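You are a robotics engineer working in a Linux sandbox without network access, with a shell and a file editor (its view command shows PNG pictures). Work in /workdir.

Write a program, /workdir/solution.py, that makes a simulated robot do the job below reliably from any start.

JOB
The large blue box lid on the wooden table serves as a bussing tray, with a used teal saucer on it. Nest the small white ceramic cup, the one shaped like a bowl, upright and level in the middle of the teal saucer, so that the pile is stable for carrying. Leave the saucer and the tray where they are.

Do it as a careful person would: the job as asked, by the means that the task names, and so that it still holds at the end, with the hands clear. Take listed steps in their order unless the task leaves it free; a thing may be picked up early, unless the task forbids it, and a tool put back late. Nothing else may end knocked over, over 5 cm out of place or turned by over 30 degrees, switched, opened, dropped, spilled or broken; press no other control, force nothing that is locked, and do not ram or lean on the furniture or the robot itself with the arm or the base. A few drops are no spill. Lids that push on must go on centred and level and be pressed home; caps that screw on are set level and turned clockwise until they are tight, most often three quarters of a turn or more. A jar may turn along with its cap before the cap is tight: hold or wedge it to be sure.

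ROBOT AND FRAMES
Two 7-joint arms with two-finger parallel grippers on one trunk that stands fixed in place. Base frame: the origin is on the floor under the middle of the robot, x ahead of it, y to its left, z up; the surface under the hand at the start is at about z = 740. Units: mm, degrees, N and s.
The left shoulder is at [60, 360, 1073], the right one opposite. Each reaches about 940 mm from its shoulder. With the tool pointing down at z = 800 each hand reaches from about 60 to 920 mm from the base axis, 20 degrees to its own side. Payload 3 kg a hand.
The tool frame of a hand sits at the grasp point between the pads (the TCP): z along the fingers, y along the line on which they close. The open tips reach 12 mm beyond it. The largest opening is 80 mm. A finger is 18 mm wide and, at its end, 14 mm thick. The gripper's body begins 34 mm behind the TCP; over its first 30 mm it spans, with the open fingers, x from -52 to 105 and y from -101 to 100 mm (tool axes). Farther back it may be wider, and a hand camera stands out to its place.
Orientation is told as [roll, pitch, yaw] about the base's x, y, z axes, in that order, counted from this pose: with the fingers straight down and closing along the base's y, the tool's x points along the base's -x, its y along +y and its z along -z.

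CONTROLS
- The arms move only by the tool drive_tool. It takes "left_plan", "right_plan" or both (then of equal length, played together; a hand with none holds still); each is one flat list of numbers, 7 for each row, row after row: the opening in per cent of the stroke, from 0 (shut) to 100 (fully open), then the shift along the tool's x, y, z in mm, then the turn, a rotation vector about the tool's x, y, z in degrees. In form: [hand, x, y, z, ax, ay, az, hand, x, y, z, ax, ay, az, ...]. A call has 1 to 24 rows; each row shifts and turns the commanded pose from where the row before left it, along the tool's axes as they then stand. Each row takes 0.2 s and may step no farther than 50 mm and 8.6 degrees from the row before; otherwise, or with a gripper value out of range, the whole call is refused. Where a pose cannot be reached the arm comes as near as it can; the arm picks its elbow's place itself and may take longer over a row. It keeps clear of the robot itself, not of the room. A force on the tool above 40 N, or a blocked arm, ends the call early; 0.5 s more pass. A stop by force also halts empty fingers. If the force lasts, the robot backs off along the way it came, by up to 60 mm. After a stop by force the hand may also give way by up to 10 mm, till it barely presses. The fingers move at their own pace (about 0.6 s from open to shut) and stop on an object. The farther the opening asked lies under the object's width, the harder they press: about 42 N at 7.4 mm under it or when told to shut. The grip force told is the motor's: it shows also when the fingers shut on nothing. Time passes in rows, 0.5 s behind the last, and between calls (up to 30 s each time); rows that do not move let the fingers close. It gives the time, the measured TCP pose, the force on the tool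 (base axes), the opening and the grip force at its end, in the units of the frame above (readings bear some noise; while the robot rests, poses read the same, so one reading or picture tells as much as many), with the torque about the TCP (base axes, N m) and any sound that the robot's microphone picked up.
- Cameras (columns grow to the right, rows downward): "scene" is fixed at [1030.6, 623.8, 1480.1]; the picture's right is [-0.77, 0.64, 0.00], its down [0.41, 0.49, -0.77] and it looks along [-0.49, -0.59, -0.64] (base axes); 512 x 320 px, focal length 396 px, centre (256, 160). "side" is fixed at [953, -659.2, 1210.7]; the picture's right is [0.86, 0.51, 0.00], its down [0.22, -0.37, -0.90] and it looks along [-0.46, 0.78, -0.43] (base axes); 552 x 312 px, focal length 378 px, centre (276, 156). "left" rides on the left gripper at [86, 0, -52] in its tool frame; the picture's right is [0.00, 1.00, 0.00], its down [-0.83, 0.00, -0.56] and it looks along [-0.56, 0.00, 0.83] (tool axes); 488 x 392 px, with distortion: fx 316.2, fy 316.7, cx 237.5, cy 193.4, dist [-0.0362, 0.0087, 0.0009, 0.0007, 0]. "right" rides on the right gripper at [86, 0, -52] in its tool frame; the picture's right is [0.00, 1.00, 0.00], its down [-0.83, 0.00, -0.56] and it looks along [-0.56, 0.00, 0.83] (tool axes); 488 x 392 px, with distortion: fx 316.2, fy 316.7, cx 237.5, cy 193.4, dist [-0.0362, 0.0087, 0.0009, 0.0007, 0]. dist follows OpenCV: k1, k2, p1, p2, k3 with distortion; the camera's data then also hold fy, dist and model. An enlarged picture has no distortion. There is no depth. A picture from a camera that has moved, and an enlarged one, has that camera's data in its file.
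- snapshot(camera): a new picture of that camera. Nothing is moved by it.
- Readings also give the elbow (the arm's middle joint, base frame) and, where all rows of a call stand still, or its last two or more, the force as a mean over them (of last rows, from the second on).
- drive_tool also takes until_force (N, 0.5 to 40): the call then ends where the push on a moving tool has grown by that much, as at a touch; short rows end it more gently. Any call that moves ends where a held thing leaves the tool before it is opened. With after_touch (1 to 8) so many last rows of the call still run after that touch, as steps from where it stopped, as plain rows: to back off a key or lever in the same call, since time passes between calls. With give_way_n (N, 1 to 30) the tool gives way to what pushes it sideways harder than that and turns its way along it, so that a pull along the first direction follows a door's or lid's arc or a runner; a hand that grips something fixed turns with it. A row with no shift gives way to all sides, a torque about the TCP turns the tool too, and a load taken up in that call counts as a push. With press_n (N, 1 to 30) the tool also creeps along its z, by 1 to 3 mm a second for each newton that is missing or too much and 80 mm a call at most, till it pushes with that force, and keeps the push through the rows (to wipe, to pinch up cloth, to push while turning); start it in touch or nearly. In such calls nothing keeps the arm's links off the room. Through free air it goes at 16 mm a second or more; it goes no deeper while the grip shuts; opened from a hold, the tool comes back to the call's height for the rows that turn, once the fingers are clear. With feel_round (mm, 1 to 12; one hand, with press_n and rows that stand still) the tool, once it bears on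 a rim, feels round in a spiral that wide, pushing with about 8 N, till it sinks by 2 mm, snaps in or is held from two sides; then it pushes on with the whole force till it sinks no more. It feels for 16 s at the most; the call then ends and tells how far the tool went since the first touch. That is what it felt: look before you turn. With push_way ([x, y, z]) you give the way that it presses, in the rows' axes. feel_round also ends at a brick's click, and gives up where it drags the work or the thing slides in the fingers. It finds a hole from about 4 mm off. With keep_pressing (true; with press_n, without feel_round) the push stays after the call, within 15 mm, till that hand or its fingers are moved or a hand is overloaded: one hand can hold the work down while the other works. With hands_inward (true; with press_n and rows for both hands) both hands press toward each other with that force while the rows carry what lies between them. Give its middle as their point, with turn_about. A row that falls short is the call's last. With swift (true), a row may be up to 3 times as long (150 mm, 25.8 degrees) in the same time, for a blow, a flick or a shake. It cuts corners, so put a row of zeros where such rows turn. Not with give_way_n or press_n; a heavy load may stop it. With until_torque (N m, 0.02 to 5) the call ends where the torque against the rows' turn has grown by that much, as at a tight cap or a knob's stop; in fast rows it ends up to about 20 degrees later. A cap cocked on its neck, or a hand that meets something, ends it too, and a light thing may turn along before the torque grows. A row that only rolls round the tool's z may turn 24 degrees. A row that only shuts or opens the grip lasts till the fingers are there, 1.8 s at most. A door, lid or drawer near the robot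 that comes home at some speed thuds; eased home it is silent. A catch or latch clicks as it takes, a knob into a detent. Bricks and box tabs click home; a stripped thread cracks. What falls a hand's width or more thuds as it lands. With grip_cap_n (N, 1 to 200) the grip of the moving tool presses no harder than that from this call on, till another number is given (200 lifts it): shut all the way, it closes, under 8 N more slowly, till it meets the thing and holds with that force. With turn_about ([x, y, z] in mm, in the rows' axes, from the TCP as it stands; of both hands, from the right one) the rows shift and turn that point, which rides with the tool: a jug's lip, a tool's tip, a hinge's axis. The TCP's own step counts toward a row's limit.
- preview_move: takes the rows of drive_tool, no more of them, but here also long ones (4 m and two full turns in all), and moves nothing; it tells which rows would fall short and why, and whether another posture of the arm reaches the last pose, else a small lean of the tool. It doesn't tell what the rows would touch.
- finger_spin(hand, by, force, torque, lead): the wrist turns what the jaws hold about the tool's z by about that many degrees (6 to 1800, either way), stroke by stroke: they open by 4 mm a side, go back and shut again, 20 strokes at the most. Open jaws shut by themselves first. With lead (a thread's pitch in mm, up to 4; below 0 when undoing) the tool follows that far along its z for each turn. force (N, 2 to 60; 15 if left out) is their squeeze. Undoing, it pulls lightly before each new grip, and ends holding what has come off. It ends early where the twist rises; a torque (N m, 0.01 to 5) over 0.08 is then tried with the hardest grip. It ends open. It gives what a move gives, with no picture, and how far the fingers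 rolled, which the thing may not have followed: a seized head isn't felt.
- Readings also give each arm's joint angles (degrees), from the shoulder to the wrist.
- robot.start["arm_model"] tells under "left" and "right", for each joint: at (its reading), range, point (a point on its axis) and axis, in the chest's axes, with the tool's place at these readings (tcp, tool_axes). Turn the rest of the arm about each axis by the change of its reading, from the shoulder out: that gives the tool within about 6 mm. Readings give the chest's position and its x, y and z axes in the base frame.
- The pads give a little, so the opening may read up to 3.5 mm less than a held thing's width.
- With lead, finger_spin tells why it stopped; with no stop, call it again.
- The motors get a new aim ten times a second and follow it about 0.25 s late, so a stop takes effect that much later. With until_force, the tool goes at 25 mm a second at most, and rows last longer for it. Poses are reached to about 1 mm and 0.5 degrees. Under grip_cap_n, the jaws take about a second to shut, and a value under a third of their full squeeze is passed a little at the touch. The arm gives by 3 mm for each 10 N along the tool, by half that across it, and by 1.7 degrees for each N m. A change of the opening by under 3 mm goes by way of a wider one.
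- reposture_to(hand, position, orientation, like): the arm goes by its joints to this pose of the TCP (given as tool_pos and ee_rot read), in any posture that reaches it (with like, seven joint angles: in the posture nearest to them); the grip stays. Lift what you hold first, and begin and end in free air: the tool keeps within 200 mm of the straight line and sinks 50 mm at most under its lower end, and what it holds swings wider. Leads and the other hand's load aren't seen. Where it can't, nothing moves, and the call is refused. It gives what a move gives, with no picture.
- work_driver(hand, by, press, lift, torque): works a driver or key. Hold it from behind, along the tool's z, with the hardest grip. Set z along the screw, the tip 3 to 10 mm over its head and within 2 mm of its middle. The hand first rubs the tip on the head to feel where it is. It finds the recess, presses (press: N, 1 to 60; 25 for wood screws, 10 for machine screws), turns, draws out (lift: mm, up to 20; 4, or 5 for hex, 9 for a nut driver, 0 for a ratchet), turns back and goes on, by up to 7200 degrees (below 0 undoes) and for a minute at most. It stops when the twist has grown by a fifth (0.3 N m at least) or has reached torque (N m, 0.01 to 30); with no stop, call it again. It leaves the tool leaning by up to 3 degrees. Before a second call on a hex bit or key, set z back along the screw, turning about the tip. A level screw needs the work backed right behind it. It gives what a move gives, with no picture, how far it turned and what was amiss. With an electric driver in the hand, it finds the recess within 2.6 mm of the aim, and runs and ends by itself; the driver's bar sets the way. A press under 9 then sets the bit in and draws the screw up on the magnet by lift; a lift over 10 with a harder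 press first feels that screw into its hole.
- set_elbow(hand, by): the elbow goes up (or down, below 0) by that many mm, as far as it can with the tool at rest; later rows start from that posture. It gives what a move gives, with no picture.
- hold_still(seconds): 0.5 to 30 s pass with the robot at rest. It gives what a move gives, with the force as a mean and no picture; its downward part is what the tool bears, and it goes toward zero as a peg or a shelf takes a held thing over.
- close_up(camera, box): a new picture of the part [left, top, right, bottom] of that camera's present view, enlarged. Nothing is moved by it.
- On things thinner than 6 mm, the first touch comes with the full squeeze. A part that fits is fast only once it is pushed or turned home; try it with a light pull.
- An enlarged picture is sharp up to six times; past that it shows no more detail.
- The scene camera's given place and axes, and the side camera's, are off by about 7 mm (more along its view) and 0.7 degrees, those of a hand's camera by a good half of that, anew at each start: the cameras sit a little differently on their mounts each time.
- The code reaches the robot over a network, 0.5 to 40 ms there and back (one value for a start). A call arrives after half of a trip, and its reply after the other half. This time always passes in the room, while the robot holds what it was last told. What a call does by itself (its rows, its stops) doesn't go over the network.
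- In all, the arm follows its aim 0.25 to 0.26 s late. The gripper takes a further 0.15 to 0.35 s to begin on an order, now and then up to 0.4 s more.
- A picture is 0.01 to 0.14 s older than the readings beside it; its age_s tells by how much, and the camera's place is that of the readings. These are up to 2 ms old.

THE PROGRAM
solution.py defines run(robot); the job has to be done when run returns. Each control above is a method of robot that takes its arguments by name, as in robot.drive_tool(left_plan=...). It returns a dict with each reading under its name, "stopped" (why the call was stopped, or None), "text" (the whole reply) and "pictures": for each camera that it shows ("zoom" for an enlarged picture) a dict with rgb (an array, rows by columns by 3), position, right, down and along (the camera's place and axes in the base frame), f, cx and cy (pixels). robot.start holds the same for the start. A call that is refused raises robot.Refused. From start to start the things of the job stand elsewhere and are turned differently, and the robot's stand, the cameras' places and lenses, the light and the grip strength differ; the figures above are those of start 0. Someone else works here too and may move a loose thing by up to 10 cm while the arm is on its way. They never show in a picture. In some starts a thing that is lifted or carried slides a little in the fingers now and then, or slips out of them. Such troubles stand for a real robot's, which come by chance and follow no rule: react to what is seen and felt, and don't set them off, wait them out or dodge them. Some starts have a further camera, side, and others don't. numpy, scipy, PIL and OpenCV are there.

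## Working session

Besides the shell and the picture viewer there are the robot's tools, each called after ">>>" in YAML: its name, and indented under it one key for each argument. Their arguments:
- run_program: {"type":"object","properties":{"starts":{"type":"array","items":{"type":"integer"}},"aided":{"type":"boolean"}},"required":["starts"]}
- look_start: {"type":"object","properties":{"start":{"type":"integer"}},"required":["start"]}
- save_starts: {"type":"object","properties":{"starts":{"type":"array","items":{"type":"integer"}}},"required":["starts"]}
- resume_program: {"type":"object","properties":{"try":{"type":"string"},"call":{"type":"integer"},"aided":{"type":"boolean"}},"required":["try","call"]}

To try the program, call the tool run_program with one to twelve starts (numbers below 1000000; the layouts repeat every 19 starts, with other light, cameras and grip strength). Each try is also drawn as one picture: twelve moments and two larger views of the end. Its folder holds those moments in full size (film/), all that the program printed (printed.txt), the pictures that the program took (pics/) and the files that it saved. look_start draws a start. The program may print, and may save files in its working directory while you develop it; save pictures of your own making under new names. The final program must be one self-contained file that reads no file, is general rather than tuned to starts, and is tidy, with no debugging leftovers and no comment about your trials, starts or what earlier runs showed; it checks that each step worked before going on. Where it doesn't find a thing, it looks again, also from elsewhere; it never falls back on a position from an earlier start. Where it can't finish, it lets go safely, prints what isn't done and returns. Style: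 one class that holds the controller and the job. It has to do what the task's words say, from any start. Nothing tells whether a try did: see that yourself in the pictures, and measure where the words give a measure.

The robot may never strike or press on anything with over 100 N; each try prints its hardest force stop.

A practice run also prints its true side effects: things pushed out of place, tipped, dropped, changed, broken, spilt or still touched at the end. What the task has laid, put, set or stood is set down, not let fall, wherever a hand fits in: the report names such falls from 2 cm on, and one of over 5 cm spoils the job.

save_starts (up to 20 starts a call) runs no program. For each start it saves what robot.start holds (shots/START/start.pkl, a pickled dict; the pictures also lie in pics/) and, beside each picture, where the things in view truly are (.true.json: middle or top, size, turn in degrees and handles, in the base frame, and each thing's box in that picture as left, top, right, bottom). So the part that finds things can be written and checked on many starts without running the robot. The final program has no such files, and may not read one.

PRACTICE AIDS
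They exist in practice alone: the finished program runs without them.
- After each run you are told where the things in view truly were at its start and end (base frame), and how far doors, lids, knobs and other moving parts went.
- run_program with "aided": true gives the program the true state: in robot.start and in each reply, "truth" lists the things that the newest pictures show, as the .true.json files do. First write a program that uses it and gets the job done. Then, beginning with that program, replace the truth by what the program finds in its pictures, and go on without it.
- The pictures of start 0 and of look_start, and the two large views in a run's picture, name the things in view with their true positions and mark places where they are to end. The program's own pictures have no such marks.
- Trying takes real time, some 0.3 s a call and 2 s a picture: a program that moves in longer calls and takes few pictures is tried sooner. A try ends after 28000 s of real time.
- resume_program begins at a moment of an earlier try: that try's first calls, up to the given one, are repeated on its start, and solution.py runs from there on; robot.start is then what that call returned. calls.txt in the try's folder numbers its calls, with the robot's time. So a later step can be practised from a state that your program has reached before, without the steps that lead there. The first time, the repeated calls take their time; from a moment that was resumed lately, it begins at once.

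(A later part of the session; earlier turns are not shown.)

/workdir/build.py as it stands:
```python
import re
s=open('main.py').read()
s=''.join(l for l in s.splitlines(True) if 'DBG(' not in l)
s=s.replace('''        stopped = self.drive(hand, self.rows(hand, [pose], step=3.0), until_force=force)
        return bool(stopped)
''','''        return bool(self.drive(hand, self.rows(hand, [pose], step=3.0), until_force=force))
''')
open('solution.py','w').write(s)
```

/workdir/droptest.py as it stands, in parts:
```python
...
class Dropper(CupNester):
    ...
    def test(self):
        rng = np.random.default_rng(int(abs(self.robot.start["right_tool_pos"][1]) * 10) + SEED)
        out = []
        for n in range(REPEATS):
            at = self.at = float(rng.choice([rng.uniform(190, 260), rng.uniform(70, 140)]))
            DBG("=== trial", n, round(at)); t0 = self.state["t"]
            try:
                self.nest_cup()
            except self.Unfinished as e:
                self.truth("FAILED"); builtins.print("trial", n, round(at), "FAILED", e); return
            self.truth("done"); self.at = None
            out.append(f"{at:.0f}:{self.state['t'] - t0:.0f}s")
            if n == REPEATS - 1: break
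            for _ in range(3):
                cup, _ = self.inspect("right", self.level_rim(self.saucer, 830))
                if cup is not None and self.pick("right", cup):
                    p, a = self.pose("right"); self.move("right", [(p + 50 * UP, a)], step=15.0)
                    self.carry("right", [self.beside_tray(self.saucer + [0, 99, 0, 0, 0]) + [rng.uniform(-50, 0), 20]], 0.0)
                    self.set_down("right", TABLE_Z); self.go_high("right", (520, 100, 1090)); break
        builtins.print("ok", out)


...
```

>>> run_program:
  starts: [8020,8043,8005,8010,8067,8076,8088,8072,8096,200011,8077,8074]

```text
start 8020: the program ran to its end; ended at 87 s after 67 calls; force stops 0; side effects: none; picture: runs/022_start8020/film.png
truly, at the start (base frame, mm): dip dish middle [827.0, 325.0, 765.0], turned -93.0 degrees; trinket dish middle [750.0, -200.0, 789.0], turned -90.0 degrees; box lid middle [750.0, -200.0, 758.0], turned -90.0 degrees
truly, at the end (base frame, mm): dip dish middle [750.0, -200.0, 806.0], turned -129.0 degrees; trinket dish middle [750.0, -200.0, 789.0], turned -90.0 degrees; box lid middle [750.0, -200.0, 758.0], turned -90.0 degrees; top turn clip middle [900.0, -156.0, 757.0], turned to 0.0 degrees (shut 0.0, open 90.0)
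truly, parts that move: cream candle key slides from 0 (shut) to 2 (open) mm: -0 at the start, -0 to -0 on the way, -0 at the end; green candle key slides from 0 (shut) to 2 (open) mm: -0 at the start, -0 to -0 on the way, -0 at the end; left framing table drawer slides from 0 (shut) to 685 (open) mm: 0 at the start, 0 to 0 on the way, 0 at the end; right turn clip turns from 0 (shut) to 90 (open) degrees: 0 at the start, 0 to 0 on the way, 0 at the end; top turn clip turns from 0 (shut) to 90 (open) degrees: 0 at the start, 0 to 0 on the way, 0 at the end; walnut frame easel leg turns from 0 (shut) to 32 (open) degrees: -0 at the start, -0 to -0 on the way, -0 at the end; left turn clip turns from 0 (shut) to 90 (open) degrees: 0 at the start, 0 to 0 on the way, 0 at the end; bottom turn clip turns from 0 (shut) to 90 (open) degrees: 0 at the start, 0 to 0 on the way, 0 at the end
The cup is 0.7 mm from the saucer's middle and tilts 0.4 degrees.
Done: the cup is nested in the saucer.

start 8043: the program ran to its end; ended at 79 s after 71 calls; force stops 0; side effects: none; picture: runs/022_start8043/film.png
truly, at the start (base frame, mm): dip dish middle [844.0, 27.0, 765.0], turned -161.0 degrees; trinket dish middle [800.0, -250.0, 789.0], turned -90.0 degrees; box lid middle [800.0, -250.0, 758.0], turned -90.0 degrees; cream candle key middle [949.0, 220.0, 760.0], slid to -0.0 (shut 0.0, open 2.0)
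truly, at the end (base frame, mm): dip dish middle [800.0, -250.0, 806.0], turned 176.0 degrees; trinket dish middle [800.0, -250.0, 789.0], turned -90.0 degrees; box lid middle [800.0, -250.0, 758.0], turned -90.0 degrees; top turn clip middle [950.0, -206.0, 757.0], turned to 0.0 degrees (shut 0.0, open 90.0)
truly, parts that move: cream candle key slides from 0 (shut) to 2 (open) mm: -0 at the start, -0 to -0 on the way, -0 at the end; right turn clip turns from 0 (shut) to 90 (open) degrees: 0 at the start, 0 to 0 on the way, 0 at the end; top turn clip turns from 0 (shut) to 90 (open) degrees: 0 at the start, 0 to 0 on the way, 0 at the end; green candle key slides from 0 (shut) to 2 (open) mm: -0 at the start, -0 to -0 on the way, -0 at the end; walnut frame easel leg turns from 0 (shut) to 32 (open) degrees: -0 at the start, -0 to -0 on the way, -0 at the end; left framing table drawer slides from 0 (shut) to 685 (open) mm: 0 at the start, 0 to 0 on the way, 0 at the end; left turn clip turns from 0 (shut) to 90 (open) degrees: 0 at the start, 0 to 0 on the way, 0 at the end; bottom turn clip turns from 0 (shut) to 90 (open) degrees: 0 at the start, 0 to 0 on the way, 0 at the end
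The cup is 0.7 mm from the saucer's middle and tilts 0.5 degrees.
Done: the cup is nested in the saucer.

start 8005: the program ran to its end; ended at 106 s after 80 calls; force stops 0; side effects: none; picture: runs/022_start8005/film.png
truly, at the start (base frame, mm): dip dish middle [844.0, 27.0, 765.0], turned -161.0 degrees; trinket dish middle [800.0, -250.0, 789.0], turned -90.0 degrees; box lid middle [800.0, -250.0, 758.0], turned -90.0 degrees
truly, at the end (base frame, mm): dip dish middle [800.0, -250.0, 806.0], turned 175.0 degrees; trinket dish middle [800.0, -250.0, 789.0], turned -90.0 degrees; box lid middle [800.0, -250.0, 758.0], turned -90.0 degrees; top turn clip middle [950.0, -206.0, 757.0], turned to 0.0 degrees (shut 0.0, open 90.0)
truly, parts that move: top turn clip turns from 0 (shut) to 90 (open) degrees: 0 at the start, 0 to 0 on the way, 0 at the end; right turn clip turns from 0 (shut) to 90 (open) degrees: 0 at the start, 0 to 0 on the way, 0 at the end; walnut frame easel leg turns from 0 (shut) to 32 (open) degrees: -0 at the start, -0 to -0 on the way, -0 at the end; left turn clip turns from 0 (shut) to 90 (open) degrees: 0 at the start, 0 to 0 on the way, 0 at the end; green candle key slides from 0 (shut) to 2 (open) mm: -0 at the start, -0 to -0 on the way, -0 at the end; left framing table drawer slides from 0 (shut) to 685 (open) mm: 0 at the start, 0 to 0 on the way, 0 at the end; bottom turn clip turns from 0 (shut) to 90 (open) degrees: 0 at the start, 0 to 0 on the way, 0 at the end; cream candle key slides from 0 (shut) to 2 (open) mm: -0 at the start, -0 to -0 on the way, -0 at the end
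The rim is not between the fingers; looking again.
The cup is 0.6 mm from the saucer's middle and tilts 0.3 degrees.
Done: the cup is nested in the saucer.

start 8010: the program ran to its end; ended at 52 s after 43 calls; force stops 0; side effects: none; picture: runs/022_start8010/film.png
truly, at the start (base frame, mm): dip dish middle [596.0, 262.0, 765.0], turned -175.0 degrees; trinket dish middle [700.0, -200.0, 789.0], turned -90.0 degrees; box lid middle [700.0, -200.0, 758.0], turned -90.0 degrees; top rail middle [930.0, -400.0, 957.0], turned 78.0 degrees; top turn clip middle [850.0, -156.0, 757.0], turned to 0.0 degrees (shut 0.0, open 90.0); glazed beach photo middle [930.0, -400.0, 853.0], turned 78.0 degrees; floating frame middle [930.0, -400.0, 854.0], turned 78.0 degrees; cream candle key middle [849.0, 270.0, 760.0], slid to -0.0 (shut 0.0, open 2.0); flameless candle middle [880.0, 270.0, 791.0], turned -90.0 degrees; left turn clip middle [948.0, -178.0, 757.0], turned to 0.0 degrees (shut 0.0, open 90.0)
truly, at the end (base frame, mm): dip dish middle [700.0, -200.0, 806.0], turned 152.0 degrees; trinket dish middle [700.0, -200.0, 789.0], turned -90.0 degrees; box lid middle [700.0, -200.0, 758.0], turned -90.0 degrees; top turn clip middle [850.0, -156.0, 757.0], turned to 0.0 degrees (shut 0.0, open 90.0)
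truly, parts that move: top turn clip turns from 0 (shut) to 90 (open) degrees: 0 at the start, 0 to 0 on the way, 0 at the end; cream candle key slides from 0 (shut) to 2 (open) mm: -0 at the start, -0 to -0 on the way, -0 at the end; left turn clip turns from 0 (shut) to 90 (open) degrees: 0 at the start, 0 to 0 on the way, 0 at the end; green candle key slides from 0 (shut) to 2 (open) mm: -0 at the start, -0 to -0 on the way, -0 at the end; left framing table drawer slides from 0 (shut) to 685 (open) mm: 0 at the start, 0 to 0 on the way, 0 at the end; right turn clip turns from 0 (shut) to 90 (open) degrees: 0 at the start, 0 to 0 on the way, 0 at the end; walnut frame easel leg turns from 0 (shut) to 32 (open) degrees: -0 at the start, -0 to -0 on the way, -0 at the end; bottom turn clip turns from 0 (shut) to 90 (open) degrees: 0 at the start, 0 to 0 on the way, 0 at the end
The cup is 1.0 mm from the saucer's middle and tilts 0.7 degrees.
Done: the cup is nested in the saucer.

start 8067: the program ran to its end; ended at 49 s after 43 calls; force stops 0; side effects: none; picture: runs/022_start8067/film.png
truly, at the start (base frame, mm): dip dish middle [596.0, 262.0, 765.0], turned -175.0 degrees; trinket dish middle [700.0, -200.0, 789.0], turned -90.0 degrees; box lid middle [700.0, -200.0, 758.0], turned -90.0 degrees; cream candle key middle [849.0, 270.0, 760.0], slid to -0.0 (shut 0.0, open 2.0); flameless candle middle [880.0, 270.0, 791.0], turned -90.0 degrees; flameless candle middle [900.0, 380.0, 806.0], turned -90.0 degrees; green candle key middle [869.0, 380.0, 760.0], slid to -0.0 (shut 0.0, open 2.0)
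truly, at the end (base frame, mm): dip dish middle [700.0, -200.0, 806.0], turned 155.0 degrees; trinket dish middle [700.0, -200.0, 789.0], turned -90.0 degrees; box lid middle [700.0, -200.0, 758.0], turned -90.0 degrees; top turn clip middle [850.0, -156.0, 757.0], turned to 0.0 degrees (shut 0.0, open 90.0)
truly, parts that move: cream candle key slides from 0 (shut) to 2 (open) mm: -0 at the start, -0 to -0 on the way, -0 at the end; green candle key slides from 0 (shut) to 2 (open) mm: -0 at the start, -0 to -0 on the way, -0 at the end; left framing table drawer slides from 0 (shut) to 685 (open) mm: 0 at the start, 0 to 0 on the way, 0 at the end; top turn clip turns from 0 (shut) to 90 (open) degrees: 0 at the start, 0 to 0 on the way, 0 at the end; right turn clip turns from 0 (shut) to 90 (open) degrees: 0 at the start, 0 to 0 on the way, 0 at the end; walnut frame easel leg turns from 0 (shut) to 32 (open) degrees: -0 at the start, -0 to -0 on the way, -0 at the end; left turn clip turns from 0 (shut) to 90 (open) degrees: 0 at the start, 0 to 0 on the way, 0 at the end; bottom turn clip turns from 0 (shut) to 90 (open) degrees: 0 at the start, 0 to 0 on the way, 0 at the end
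The cup is 0.9 mm from the saucer's middle and tilts 0.7 degrees.
Done: the cup is nested in the saucer.

start 8076: the program ran to its end; ended at 52 s after 45 calls; force stops 0; side effects: none; picture: runs/022_start8076/film.png
truly, at the start (base frame, mm): dip dish middle [760.0, 120.0, 765.0], turned 108.0 degrees; trinket dish middle [750.0, -200.0, 789.0], turned -90.0 degrees; box lid middle [750.0, -200.0, 758.0], turned -90.0 degrees; cream candle key middle [899.0, 270.0, 760.0], slid to -0.0 (shut 0.0, open 2.0)
truly, at the end (base frame, mm): dip dish middle [750.0, -201.0, 806.0], turned 82.0 degrees; trinket dish middle [750.0, -201.0, 789.0], turned -90.0 degrees; box lid middle [750.0, -200.0, 758.0], turned -90.0 degrees; top turn clip middle [900.0, -156.0, 757.0], turned to 0.0 degrees (shut 0.0, open 90.0)
truly, parts that move: cream candle key slides from 0 (shut) to 2 (open) mm: -0 at the start, -0 to -0 on the way, -0 at the end; top turn clip turns from 0 (shut) to 90 (open) degrees: 0 at the start, 0 to 0 on the way, 0 at the end; right turn clip turns from 0 (shut) to 90 (open) degrees: 0 at the start, 0 to 0 on the way, 0 at the end; walnut frame easel leg turns from 0 (shut) to 32 (open) degrees: -0 at the start, -0 to -0 on the way, -0 at the end; green candle key slides from 0 (shut) to 2 (open) mm: -0 at the start, -0 to -0 on the way, -0 at the end; left framing table drawer slides from 0 (shut) to 685 (open) mm: 0 at the start, 0 to 0 on the way, 0 at the end; left turn clip turns from 0 (shut) to 90 (open) degrees: 0 at the start, 0 to 0 on the way, 0 at the end
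The cup is 1.0 mm from the saucer's middle and tilts 0.9 degrees.
Done: the cup is nested in the saucer.

start 8088: the program ran to its end; ended at 104 s after 87 calls; force stops 0; side effects: none; picture: runs/022_start8088/film.png
truly, at the start (base frame, mm): dip dish middle [850.0, 343.0, 765.0], turned -130.0 degrees; trinket dish middle [800.0, -200.0, 789.0], turned -90.0 degrees; box lid middle [800.0, -200.0, 758.0], turned -90.0 degrees
truly, at the end (base frame, mm): dip dish middle [799.0, -200.0, 806.0], turned -155.0 degrees; trinket dish middle [799.0, -200.0, 789.0], turned -90.0 degrees; box lid middle [800.0, -200.0, 758.0], turned -90.0 degrees; top turn clip middle [950.0, -156.0, 757.0], turned to 0.0 degrees (shut 0.0, open 90.0)
truly, parts that move: cream candle key slides from 0 (shut) to 2 (open) mm: -0 at the start, -0 to -0 on the way, -0 at the end; green candle key slides from 0 (shut) to 2 (open) mm: -0 at the start, -0 to -0 on the way, -0 at the end; left framing table drawer slides from 0 (shut) to 685 (open) mm: 0 at the start, 0 to 0 on the way, 0 at the end; minute hand turns from 0 (shut) to 360 (open) degrees: 0 at the start, 0 to 0 on the way, 0 at the end; winding key turns from 0 (shut) to 360 (open) degrees: 0 at the start, 0 to 0 on the way, 0 at the end; right turn clip turns from 0 (shut) to 90 (open) degrees: 0 at the start, 0 to 0 on the way, 0 at the end; top turn clip turns from 0 (shut) to 90 (open) degrees: 0 at the start, 0 to 0 on the way, 0 at the end; walnut frame easel leg turns from 0 (shut) to 32 (open) degrees: -0 at the start, -0 to -0 on the way, -0 at the end
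The rim is not between the fingers; looking again.
The cup is 0.4 mm from the saucer's middle and tilts 0.2 degrees.
Done: the cup is nested in the saucer.

start 8072: the program ran to its end; ended at 64 s after 53 calls; force stops 0; side effects: none; picture: runs/022_start8072/film.png
truly, at the start (base frame, mm): dip dish middle [730.0, 76.0, 765.0], turned 100.0 degrees; trinket dish middle [800.0, -250.0, 789.0], turned -90.0 degrees
truly, at the end (base frame, mm): dip dish middle [801.0, -250.0, 806.0], turned 73.0 degrees; trinket dish middle [801.0, -250.0, 789.0], turned -90.0 degrees; box lid middle [800.0, -250.0, 758.0], turned -90.0 degrees; top turn clip middle [950.0, -206.0, 757.0], turned to 0.0 degrees (shut 0.0, open 90.0)
truly, parts that move: cream candle key slides from 0 (shut) to 2 (open) mm: -0 at the start, -0 to -0 on the way, -0 at the end; top turn clip turns from 0 (shut) to 90 (open) degrees: 0 at the start, 0 to 0 on the way, 0 at the end; right turn clip turns from 0 (shut) to 90 (open) degrees: 0 at the start, 0 to 0 on the way, 0 at the end; green candle key slides from 0 (shut) to 2 (open) mm: -0 at the start, -0 to -0 on the way, -0 at the end; walnut frame easel leg turns from 0 (shut) to 32 (open) degrees: -0 at the start, -0 to -0 on the way, -0 at the end; left framing table drawer slides from 0 (shut) to 685 (open) mm: 0 at the start, 0 to 0 on the way, 0 at the end
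The rim is not between the fingers; looking again.
The cup is 0.7 mm from the saucer's middle and tilts 1.1 degrees.
Done: the cup is nested in the saucer.

start 8096: the program ran to its end; ended at 98 s after 82 calls; force stops 0; side effects: none; picture: runs/022_start8096/film.png
truly, at the start (base frame, mm): dip dish middle [827.0, 325.0, 765.0], turned -93.0 degrees; trinket dish middle [750.0, -200.0, 789.0], turned -90.0 degrees; box lid middle [750.0, -200.0, 758.0], turned -90.0 degrees
truly, at the end (base frame, mm): dip dish middle [750.0, -199.0, 806.0], turned -129.0 degrees; trinket dish middle [750.0, -199.0, 789.0], turned -90.0 degrees; box lid middle [750.0, -200.0, 758.0], turned -90.0 degrees; top turn clip middle [900.0, -156.0, 757.0], turned to 0.0 degrees (shut 0.0, open 90.0)
truly, parts that move: cream candle key slides from 0 (shut) to 2 (open) mm: -0 at the start, -0 to -0 on the way, -0 at the end; green candle key slides from 0 (shut) to 2 (open) mm: -0 at the start, -0 to -0 on the way, -0 at the end; left framing table drawer slides from 0 (shut) to 685 (open) mm: 0 at the start, 0 to 0 on the way, 0 at the end; winding key turns from 0 (shut) to 360 (open) degrees: 0 at the start, 0 to 0 on the way, 0 at the end; right turn clip turns from 0 (shut) to 90 (open) degrees: 0 at the start, 0 to 0 on the way, 0 at the end; top turn clip turns from 0 (shut) to 90 (open) degrees: 0 at the start, 0 to 0 on the way, 0 at the end; walnut frame easel leg turns from 0 (shut) to 32 (open) degrees: -0 at the start, -0 to -0 on the way, -0 at the end; left turn clip turns from 0 (shut) to 90 (open) degrees: 0 at the start, 0 to 0 on the way, 0 at the end
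The rim is not between the fingers; looking again.
The cup is 0.5 mm from the saucer's middle and tilts 0.6 degrees.
Done: the cup is nested in the saucer.

start 200011: the program ran to its end; ended at 98 s after 79 calls; force stops 0; side effects: none; picture: runs/022_start200011/film.png
truly, at the start (base frame, mm): dip dish middle [785.0, 367.0, 765.0], turned -32.0 degrees; trinket dish middle [800.0, -200.0, 789.0], turned -90.0 degrees; box lid middle [800.0, -200.0, 758.0], turned -90.0 degrees; top turn clip middle [950.0, -156.0, 757.0], turned to 0.0 degrees (shut 0.0, open 90.0)
truly, at the end (base frame, mm): dip dish middle [799.0, -200.0, 806.0], turned -57.0 degrees; trinket dish middle [799.0, -200.0, 789.0], turned -91.0 degrees; box lid middle [800.0, -200.0, 758.0], turned -90.0 degrees; top turn clip middle [950.0, -156.0, 757.0], turned to 0.0 degrees (shut 0.0, open 90.0)
truly, parts that move: top turn clip turns from 0 (shut) to 90 (open) degrees: 0 at the start, 0 to 0 on the way, 0 at the end; cream candle key slides from 0 (shut) to 2 (open) mm: -0 at the start, -0 to -0 on the way, -0 at the end; green candle key slides from 0 (shut) to 2 (open) mm: -0 at the start, -0 to -0 on the way, -0 at the end; left framing table drawer slides from 0 (shut) to 685 (open) mm: 0 at the start, 0 to 0 on the way, 0 at the end; winding key turns from 0 (shut) to 360 (open) degrees: 0 at the start, 0 to 0 on the way, 0 at the end; right turn clip turns from 0 (shut) to 90 (open) degrees: 0 at the start, 0 to 0 on the way, 0 at the end; walnut frame easel leg turns from 0 (shut) to 32 (open) degrees: -0 at the start, -0 to -0 on the way, -0 at the end; left turn clip turns from 0 (shut) to 90 (open) degrees: 0 at the start, 0 to 0 on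 the way, 0 at the end
The rim is not between the fingers; looking again.
The cup is 0.9 mm from the saucer's middle and tilts 0.8 degrees.
Done: the cup is nested in the saucer.

start 8077: the program ran to its end; ended at 81 s after 67 calls; force stops 0; side effects: none; picture: runs/022_start8077/film.png
truly, at the start (base frame, mm): dip dish middle [827.0, 325.0, 765.0], turned -93.0 degrees; trinket dish middle [750.0, -200.0, 789.0], turned -90.0 degrees; box lid middle [750.0, -200.0, 758.0], turned -90.0 degrees
truly, at the end (base frame, mm): dip dish middle [751.0, -199.0, 806.0], turned -128.0 degrees; trinket dish middle [751.0, -199.0, 789.0], turned -90.0 degrees; box lid middle [750.0, -200.0, 758.0], turned -90.0 degrees; top turn clip middle [900.0, -156.0, 757.0], turned to 0.0 degrees (shut 0.0, open 90.0)
truly, parts that move: cream candle key slides from 0 (shut) to 2 (open) mm: -0 at the start, -0 to -0 on the way, -0 at the end; green candle key slides from 0 (shut) to 2 (open) mm: -0 at the start, -0 to -0 on the way, -0 at the end; left framing table drawer slides from 0 (shut) to 685 (open) mm: 0 at the start, 0 to 0 on the way, 0 at the end; right turn clip turns from 0 (shut) to 90 (open) degrees: 0 at the start, 0 to 0 on the way, 0 at the end; top turn clip turns from 0 (shut) to 90 (open) degrees: 0 at the start, 0 to 0 on the way, 0 at the end; walnut frame easel leg turns from 0 (shut) to 32 (open) degrees: -0 at the start, -0 to -0 on the way, -0 at the end; left turn clip turns from 0 (shut) to 90 (open) degrees: 0 at the start, 0 to 0 on the way, 0 at the end; bottom turn clip turns from 0 (shut) to 90 (open) degrees: 0 at the start, 0 to 0 on the way, 0 at the end
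The cup is 0.8 mm from the saucer's middle and tilts 0.3 degrees.
Done: the cup is nested in the saucer.

start 8074: the program ran to its end; ended at 78 s after 62 calls; force stops 0; side effects: none; picture: runs/022_start8074/film.png
truly, at the start (base frame, mm): dip dish middle [691.0, 418.0, 765.0], turned -7.0 degrees; trinket dish middle [700.0, -150.0, 789.0], turned -90.0 degrees; box lid middle [700.0, -150.0, 758.0], turned -90.0 degrees; top turn clip middle [850.0, -106.0, 757.0], turned to 0.0 degrees (shut 0.0, open 90.0); top rail middle [930.0, -350.0, 957.0], turned 78.0 degrees; glazed beach photo middle [930.0, -350.0, 853.0], turned 78.0 degrees
truly, at the end (base frame, mm): dip dish middle [700.0, -150.0, 806.0], turned -60.0 degrees; trinket dish middle [700.0, -150.0, 789.0], turned -90.0 degrees; box lid middle [700.0, -150.0, 758.0], turned -90.0 degrees; top turn clip middle [850.0, -106.0, 757.0], turned to 0.0 degrees (shut 0.0, open 90.0)
truly, parts that move: top turn clip turns from 0 (shut) to 90 (open) degrees: 0 at the start, 0 to 0 on the way, 0 at the end; cream candle key slides from 0 (shut) to 2 (open) mm: -0 at the start, -0 to -0 on the way, -0 at the end; green candle key slides from 0 (shut) to 2 (open) mm: -0 at the start, -0 to -0 on the way, -0 at the end; hour hand turns from 0 (shut) to 360 (open) degrees: -0 at the start, -0 to -0 on the way, -0 at the end; left framing table drawer slides from 0 (shut) to 685 (open) mm: 0 at the start, 0 to 0 on the way, 0 at the end; winding key turns from 0 (shut) to 360 (open) degrees: 0 at the start, 0 to 0 on the way, 0 at the end; right turn clip turns from 0 (shut) to 90 (open) degrees: 0 at the start, 0 to 0 on the way, 0 at the end; walnut frame easel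 leg turns from 0 (shut) to 32 (open) degrees: -0 at the start, -0 to -0 on the way, -0 at the end
The rim is not between the fingers; looking again.
The cup is 1.2 mm from the saucer's middle and tilts 1.2 degrees.
Done: the cup is nested in the saucer.
```

```bash
cd /workdir && for d in runs/022_*; do echo -n "${d#runs/022_}: "; grep -E "^(roll|open|held|hover|crescent|inspect|calib|move stopped)" $d/dbg.txt | tr -d '()[],' | awk '/^roll/{printf "r%s ", $3; next} /^calib/{printf "cal%s ", $NF; next} /^inspect/{printf "| %s(%d,%d) ", substr($2,1,1), $6,$7; next} {printf "%s%s ", substr($1,1,2), $2}'; echo; done; python build.py; python -c "import solution"; awk 'length>120' solution.py; grep -cE "DBG|open\(|truth" solution.py; md5sum solution.py
```

```text
start200011: r0.91 r0.97 r0.99 cal0.41 | l(783,366) | l(740,318) op1.0 he0.79 he0.77 r0.9 r0.91 r0.88 cal0.31 | r(802,64) op1.0 he0.98 he1.0 he1.0 ho0.52 | r(798,-199) cr0.31 
start8005: r0.92 r0.93 r0.98 cal0.21 | r(843,26) op0.27 r0.97 r0.99 r0.99 cal0.16 | l(807,96) op1.0 he1.0 he1.0 | r(801,20) op0.85 he1.0 he1.0 he1.0 ho0.43 | r(799,-250) cr0.31 
start8010: r0.91 r0.85 r0.9 cal0.53 | r(595,261) op0.88 he0.86 he0.7 he1.0 he1.0 ho0.45 | r(699,-200) cr0.3 
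start8020: r0.82 r0.99 r1.0 cal0.26 | l(826,325) op1.0 he0.98 he0.98 r0.9 r0.92 r0.85 cal0.42 | r(749,59) op0.9 he0.89 he0.99 he1.0 ho0.5 | r(749,-199) cr0.31 
start8043: r0.98 r0.99 r0.99 cal0.28 | l(842,27) op1.0 he0.95 he0.97 r0.91 r0.93 r0.96 cal0.23 | r(799,9) op0.92 he1.0 he1.0 he1.0 ho0.47 | r(799,-249) cr0.31 
start8067: r0.96 r0.98 r0.99 cal0.34 | r(594,262) op0.93 he0.84 he0.87 he1.0 he1.0 ho0.52 | r(698,-200) cr0.35 
start8072: r0.89 r0.91 r0.85 cal0.41 | r(729,75) | r(732,8) op0.91 he0.62 he0.94 he0.93 ho0.47 | r(800,-251) cr0.32 
start8074: r0.94 r0.97 r0.99 cal0.42 | l(690,417) op0.28 | l(705,475) op0.96 he1.0 he1.0 he1.0 he1.0 ho0.55 r0.93 r0.92 r0.97 cal0.28 | r(699,-150) cr0.34 
start8076: r0.92 r0.91 r0.97 cal0.31 | r(759,121) op0.93 he1.0 he1.0 he1.0 he1.0 ho0.47 | r(749,-200) cr0.34 
start8077: r0.97 r0.99 r1.0 cal0.4 | l(825,326) op0.97 he0.93 he0.96 r0.91 r0.92 r0.93 cal0.24 | r(751,74) op0.83 he0.87 he0.97 he0.95 ho0.49 | r(750,-198) cr0.3 
start8088: r0.99 r0.99 r0.99 cal0.37 | l(850,343) op0.19 | l(859,287) op0.93 he1.0 he1.0 r0.86 r0.91 r0.76 cal0.43 | r(799,61) op0.99 he0.94 he0.99 he0.94 ho0.46 | r(799,-200) cr0.3 
start8096: r0.93 r0.98 r1.0 cal0.38 | l(826,327) op0.34 | l(852,372) op0.92 he1.0 he1.0 r0.91 r0.93 r0.96 cal0.63 | r(747,65) op0.88 he0.99 he0.97 he1.0 ho0.5 | r(750,-199) cr0.32 
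0
84013376a2b4665a7e22090c1d3af411  solution.py
```

```bash
cd /workdir && sed -i 's/self.Unfinished/RuntimeError/' droptest.py && (cat main.py; echo "SEED=3; REPEATS=4"; cat droptest.py) > solution.py && python -c "import solution"
```

```text
(no output)
```

>>> run_program:
  starts: [14,8088,8010,8043]
  aided: true

```text
start 14: the program ran to its end; ended at 345 s after 268 calls; force stops 0; side effects: none; picture: runs/023_start14/film.png
truly, at the start (base frame, mm): dip dish middle [674.0, 201.0, 765.0], turned -79.0 degrees; trinket dish middle [700.0, -200.0, 789.0], turned -90.0 degrees; box lid middle [700.0, -200.0, 758.0], turned -90.0 degrees; top rail middle [930.0, -400.0, 957.0], turned 78.0 degrees; glazed beach photo middle [930.0, -400.0, 853.0], turned 78.0 degrees; top turn clip middle [850.0, -156.0, 757.0], turned to 0.0 degrees (shut 0.0, open 90.0); floating frame middle [930.0, -400.0, 854.0], turned 78.0 degrees
truly, at the end (base frame, mm): dip dish middle [696.0, -212.0, 806.0], turned -103.0 degrees; trinket dish middle [696.0, -212.0, 789.0], turned -94.0 degrees; box lid middle [700.0, -200.0, 758.0], turned -90.0 degrees; top turn clip middle [850.0, -156.0, 757.0], turned to 0.0 degrees (shut 0.0, open 90.0)
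truly, parts that move: top turn clip turns from 0 (shut) to 90 (open) degrees: 0 at the start, 0 to 0 on the way, 0 at the end; cream candle key slides from 0 (shut) to 2 (open) mm: -0 at the start, -0 to -0 on the way, -0 at the end; green candle key slides from 0 (shut) to 2 (open) mm: -0 at the start, -0 to -0 on the way, -0 at the end; right turn clip turns from 0 (shut) to 90 (open) degrees: 0 at the start, 0 to 0 on the way, 0 at the end; left framing table drawer slides from 0 (shut) to 685 (open) mm: 0 at the start, 0 to 0 on the way, 0 at the end; walnut frame easel leg turns from 0 (shut) to 32 (open) degrees: -0 at the start, -0 to -0 on the way, -0 at the end; left turn clip turns from 0 (shut) to 90 (open) degrees: 0 at the start, 0 to 0 on the way, 0 at the end; bottom turn clip turns from 0 (shut) to 90 (open) degrees: 0 at the start, 0 to 0 on the way, 0 at the end
ok ['92:70s', '103:61s', '115:62s', '257:61s']

start 8088: the program ran to its end; ended at 451 s after 329 calls; force stops 0; side effects: none; picture: runs/023_start8088/film.png
truly, at the start (base frame, mm): dip dish middle [850.0, 343.0, 765.0], turned -130.0 degrees; trinket dish middle [800.0, -200.0, 789.0], turned -90.0 degrees; box lid middle [800.0, -200.0, 758.0], turned -90.0 degrees
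truly, at the end (base frame, mm): dip dish middle [798.0, -200.0, 806.0], turned -166.0 degrees; trinket dish middle [798.0, -200.0, 789.0], turned -90.0 degrees; box lid middle [800.0, -200.0, 758.0], turned -90.0 degrees; top turn clip middle [950.0, -156.0, 757.0], turned to 0.0 degrees (shut 0.0, open 90.0)
truly, parts that move: cream candle key slides from 0 (shut) to 2 (open) mm: -0 at the start, -0 to -0 on the way, -0 at the end; green candle key slides from 0 (shut) to 2 (open) mm: -0 at the start, -0 to -0 on the way, -0 at the end; left framing table drawer slides from 0 (shut) to 685 (open) mm: 0 at the start, 0 to 0 on the way, 0 at the end; minute hand turns from 0 (shut) to 360 (open) degrees: 0 at the start, 0 to 0 on the way, 0 at the end; winding key turns from 0 (shut) to 360 (open) degrees: 0 at the start, 0 to 0 on the way, 0 at the end; top turn clip turns from 0 (shut) to 90 (open) degrees: 0 at the start, 0 to 0 on the way, 0 at the end; right turn clip turns from 0 (shut) to 90 (open) degrees: 0 at the start, 0 to 0 on the way, 0 at the end; walnut frame easel leg turns from 0 (shut) to 32 (open) degrees: -0 at the start, -0 to -0 on the way, -0 at the end
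ok ['122:109s', '257:70s', '235:74s', '88:102s']

start 8010: the program ran to its end; ended at 408 s after 300 calls; force stops 0; side effects: none; picture: runs/023_start8010/film.png
truly, at the start (base frame, mm): dip dish middle [596.0, 262.0, 765.0], turned -175.0 degrees; trinket dish middle [700.0, -200.0, 789.0], turned -90.0 degrees; box lid middle [700.0, -200.0, 758.0], turned -90.0 degrees; top rail middle [930.0, -400.0, 957.0], turned 78.0 degrees; top turn clip middle [850.0, -156.0, 757.0], turned to 0.0 degrees (shut 0.0, open 90.0); glazed beach photo middle [930.0, -400.0, 853.0], turned 78.0 degrees; floating frame middle [930.0, -400.0, 854.0], turned 78.0 degrees; cream candle key middle [849.0, 270.0, 760.0], slid to -0.0 (shut 0.0, open 2.0); flameless candle middle [880.0, 270.0, 791.0], turned -90.0 degrees; left turn clip middle [948.0, -178.0, 757.0], turned to 0.0 degrees (shut 0.0, open 90.0)
truly, at the end (base frame, mm): dip dish middle [692.0, -200.0, 806.0], turned 156.0 degrees; trinket dish middle [692.0, -200.0, 789.0], turned -90.0 degrees; box lid middle [700.0, -201.0, 758.0], turned -90.0 degrees; top turn clip middle [850.0, -156.0, 757.0], turned to 0.0 degrees (shut 0.0, open 90.0)
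truly, parts that move: top turn clip turns from 0 (shut) to 90 (open) degrees: 0 at the start, 0 to 0 on the way, 0 at the end; cream candle key slides from 0 (shut) to 2 (open) mm: -0 at the start, -0 to -0 on the way, -0 at the end; left turn clip turns from 0 (shut) to 90 (open) degrees: 0 at the start, 0 to 0 on the way, 0 at the end; green candle key slides from 0 (shut) to 2 (open) mm: -0 at the start, -0 to -0 on the way, -0 at the end; left framing table drawer slides from 0 (shut) to 685 (open) mm: 0 at the start, 0 to 0 on the way, 0 at the end; right turn clip turns from 0 (shut) to 90 (open) degrees: 0 at the start, 0 to 0 on the way, 0 at the end; walnut frame easel leg turns from 0 (shut) to 32 (open) degrees: -0 at the start, -0 to -0 on the way, -0 at the end; bottom turn clip turns from 0 (shut) to 90 (open) degrees: 0 at the start, 0 to 0 on the way, 0 at the end
ok ['205:95s', '76:102s', '249:60s', '238:60s']

start 8043: the program ran to its end; ended at 391 s after 302 calls; force stops 0; side effects: none; picture: runs/023_start8043/film.png
truly, at the start (base frame, mm): dip dish middle [844.0, 27.0, 765.0], turned -161.0 degrees; trinket dish middle [800.0, -250.0, 789.0], turned -90.0 degrees; box lid middle [800.0, -250.0, 758.0], turned -90.0 degrees; cream candle key middle [949.0, 220.0, 760.0], slid to -0.0 (shut 0.0, open 2.0)
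truly, at the end (base frame, mm): dip dish middle [797.0, -256.0, 806.0], turned -175.0 degrees; trinket dish middle [797.0, -256.0, 789.0], turned -89.0 degrees; box lid middle [800.0, -252.0, 758.0], turned -90.0 degrees; top turn clip middle [950.0, -206.0, 757.0], turned to 0.0 degrees (shut 0.0, open 90.0)
truly, parts that move: cream candle key slides from 0 (shut) to 2 (open) mm: -0 at the start, -0 to -0 on the way, -0 at the end; right turn clip turns from 0 (shut) to 90 (open) degrees: 0 at the start, 0 to 0 on the way, 0 at the end; top turn clip turns from 0 (shut) to 90 (open) degrees: 0 at the start, 0 to 0 on the way, 0 at the end; green candle key slides from 0 (shut) to 2 (open) mm: -0 at the start, -0 to -0 on the way, -0 at the end; walnut frame easel leg turns from 0 (shut) to 32 (open) degrees: -0 at the start, -0 to -0 on the way, -0 at the end; left framing table drawer slides from 0 (shut) to 685 (open) mm: 0 at the start, 0 to 0 on the way, 0 at the end; left turn clip turns from 0 (shut) to 90 (open) degrees: 0 at the start, 0 to 0 on the way, 0 at the end; bottom turn clip turns from 0 (shut) to 90 (open) degrees: 0 at the start, 0 to 0 on the way, 0 at the end
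ok ['210:97s', '91:59s', '93:13s', '75:136s']
```

```bash
cd /workdir && for d in $(ls -d runs/* | tail -4); do echo "== $d"; grep -E "TRUTH (dropped|done|FAILED)" $d/dbg.txt | cut -c7-110; done; python build.py; md5sum solution.py
```

```text
== runs/023_start14
dropped dip  [696.0, -97.0, 800.0] 1 trin [700.0, -203.0, 789.0] 0 box  [700.0, -200.0, 758.0] 0
done dip  [700.0, -203.0, 806.0] 0 trin [700.0, -203.0, 789.0] 0 box  [700.0, -200.0, 758.0] 0
dropped dip  [687.0, -97.0, 800.0] 1 trin [699.0, -203.0, 789.0] 0 box  [700.0, -200.0, 758.0] 0
done dip  [698.0, -203.0, 806.0] 0 trin [698.0, -203.0, 789.0] 0 box  [700.0, -200.0, 758.0] 0
dropped dip  [686.0, -107.0, 801.0] 2 trin [697.0, -208.0, 789.0] 0 box  [700.0, -200.0, 758.0] 0
done dip  [697.0, -211.0, 806.0] 0 trin [697.0, -211.0, 789.0] 0 box  [700.0, -200.0, 758.0] 0
dropped dip  [690.0, 19.0, 765.0] 0 trin [696.0, -211.0, 789.0] 0 box  [700.0, -200.0, 758.0] 0
done dip  [696.0, -212.0, 806.0] 0 trin [696.0, -212.0, 789.0] 0 box  [700.0, -200.0, 758.0] 0
== runs/023_start8010
dropped dip  [692.0, 1.0, 775.0] 24 trin [700.0, -200.0, 789.0] 0 box  [700.0, -200.0, 758.0] 0
done dip  [699.0, -201.0, 806.0] 0 trin [699.0, -201.0, 789.0] 0 box  [700.0, -201.0, 758.0] 0
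dropped dip  [682.0, -120.0, 813.0] 35 trin [697.0, -197.0, 789.0] 0 box  [700.0, -201.0, 758.0] 0
done dip  [696.0, -199.0, 806.0] 0 trin [696.0, -199.0, 789.0] 0 box  [700.0, -201.0, 758.0] 0
dropped dip  [653.0, 16.0, 765.0] 0 trin [695.0, -200.0, 789.0] 0 box  [700.0, -201.0, 758.0] 0
done dip  [694.0, -199.0, 806.0] 0 trin [694.0, -199.0, 789.0] 0 box  [700.0, -201.0, 758.0] 0
dropped dip  [685.0, 19.0, 765.0] 0 trin [693.0, -199.0, 789.0] 0 box  [700.0, -201.0, 758.0] 0
done dip  [692.0, -200.0, 806.0] 0 trin [692.0, -200.0, 789.0] 0 box  [700.0, -201.0, 758.0] 0
== runs/023_start8043
dropped dip  [778.0, -26.0, 765.0] 0 trin [800.0, -250.0, 789.0] 0 box  [800.0, -250.0, 758.0] 0
done dip  [800.0, -250.0, 806.0] 0 trin [800.0, -250.0, 789.0] 0 box  [800.0, -250.0, 758.0] 0
dropped dip  [794.0, -154.0, 801.0] 2 trin [800.0, -255.0, 789.0] 0 box  [800.0, -250.0, 758.0] 0
done dip  [800.0, -255.0, 806.0] 0 trin [800.0, -255.0, 789.0] 0 box  [800.0, -250.0, 758.0] 0
done dip  [799.0, -255.0, 806.0] 0 trin [799.0, -255.0, 789.0] 0 box  [800.0, -250.0, 758.0] 0
dropped dip  [784.0, -172.0, 812.0] 29 trin [797.0, -256.0, 789.0] 0 box  [800.0, -252.0, 758.0] 0
done dip  [797.0, -256.0, 806.0] 0 trin [797.0, -256.0, 789.0] 0 box  [800.0, -252.0, 758.0] 0
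== runs/023_start8088
dropped dip  [797.0, -80.0, 800.0] 0 trin [800.0, -200.0, 789.0] 0 box  [800.0, -200.0, 758.0] 0
done dip  [801.0, -199.0, 806.0] 0 trin [801.0, -199.0, 789.0] 0 box  [800.0, -200.0, 758.0] 0
dropped dip  [786.0, 45.0, 765.0] 0 trin [800.0, -200.0, 789.0] 0 box  [800.0, -200.0, 758.0] 0
done dip  [799.0, -200.0, 806.0] 0 trin [799.0, -200.0, 789.0] 0 box  [800.0, -200.0, 758.0] 0
dropped dip  [780.0, 24.0, 765.0] 0 trin [800.0, -199.0, 789.0] 0 box  [800.0, -200.0, 758.0] 0
done dip  [799.0, -199.0, 806.0] 0 trin [799.0, -199.0, 789.0] 0 box  [800.0, -200.0, 758.0] 0
dropped dip  [792.0, -115.0, 812.0] 30 trin [798.0, -200.0, 789.0] 0 box  [800.0, -200.0, 758.0] 0
done dip  [798.0, -200.0, 806.0] 0 trin [798.0, -200.0, 789.0] 0 box  [800.0, -200.0, 758.0] 0
84013376a2b4665a7e22090c1d3af411  solution.py
```

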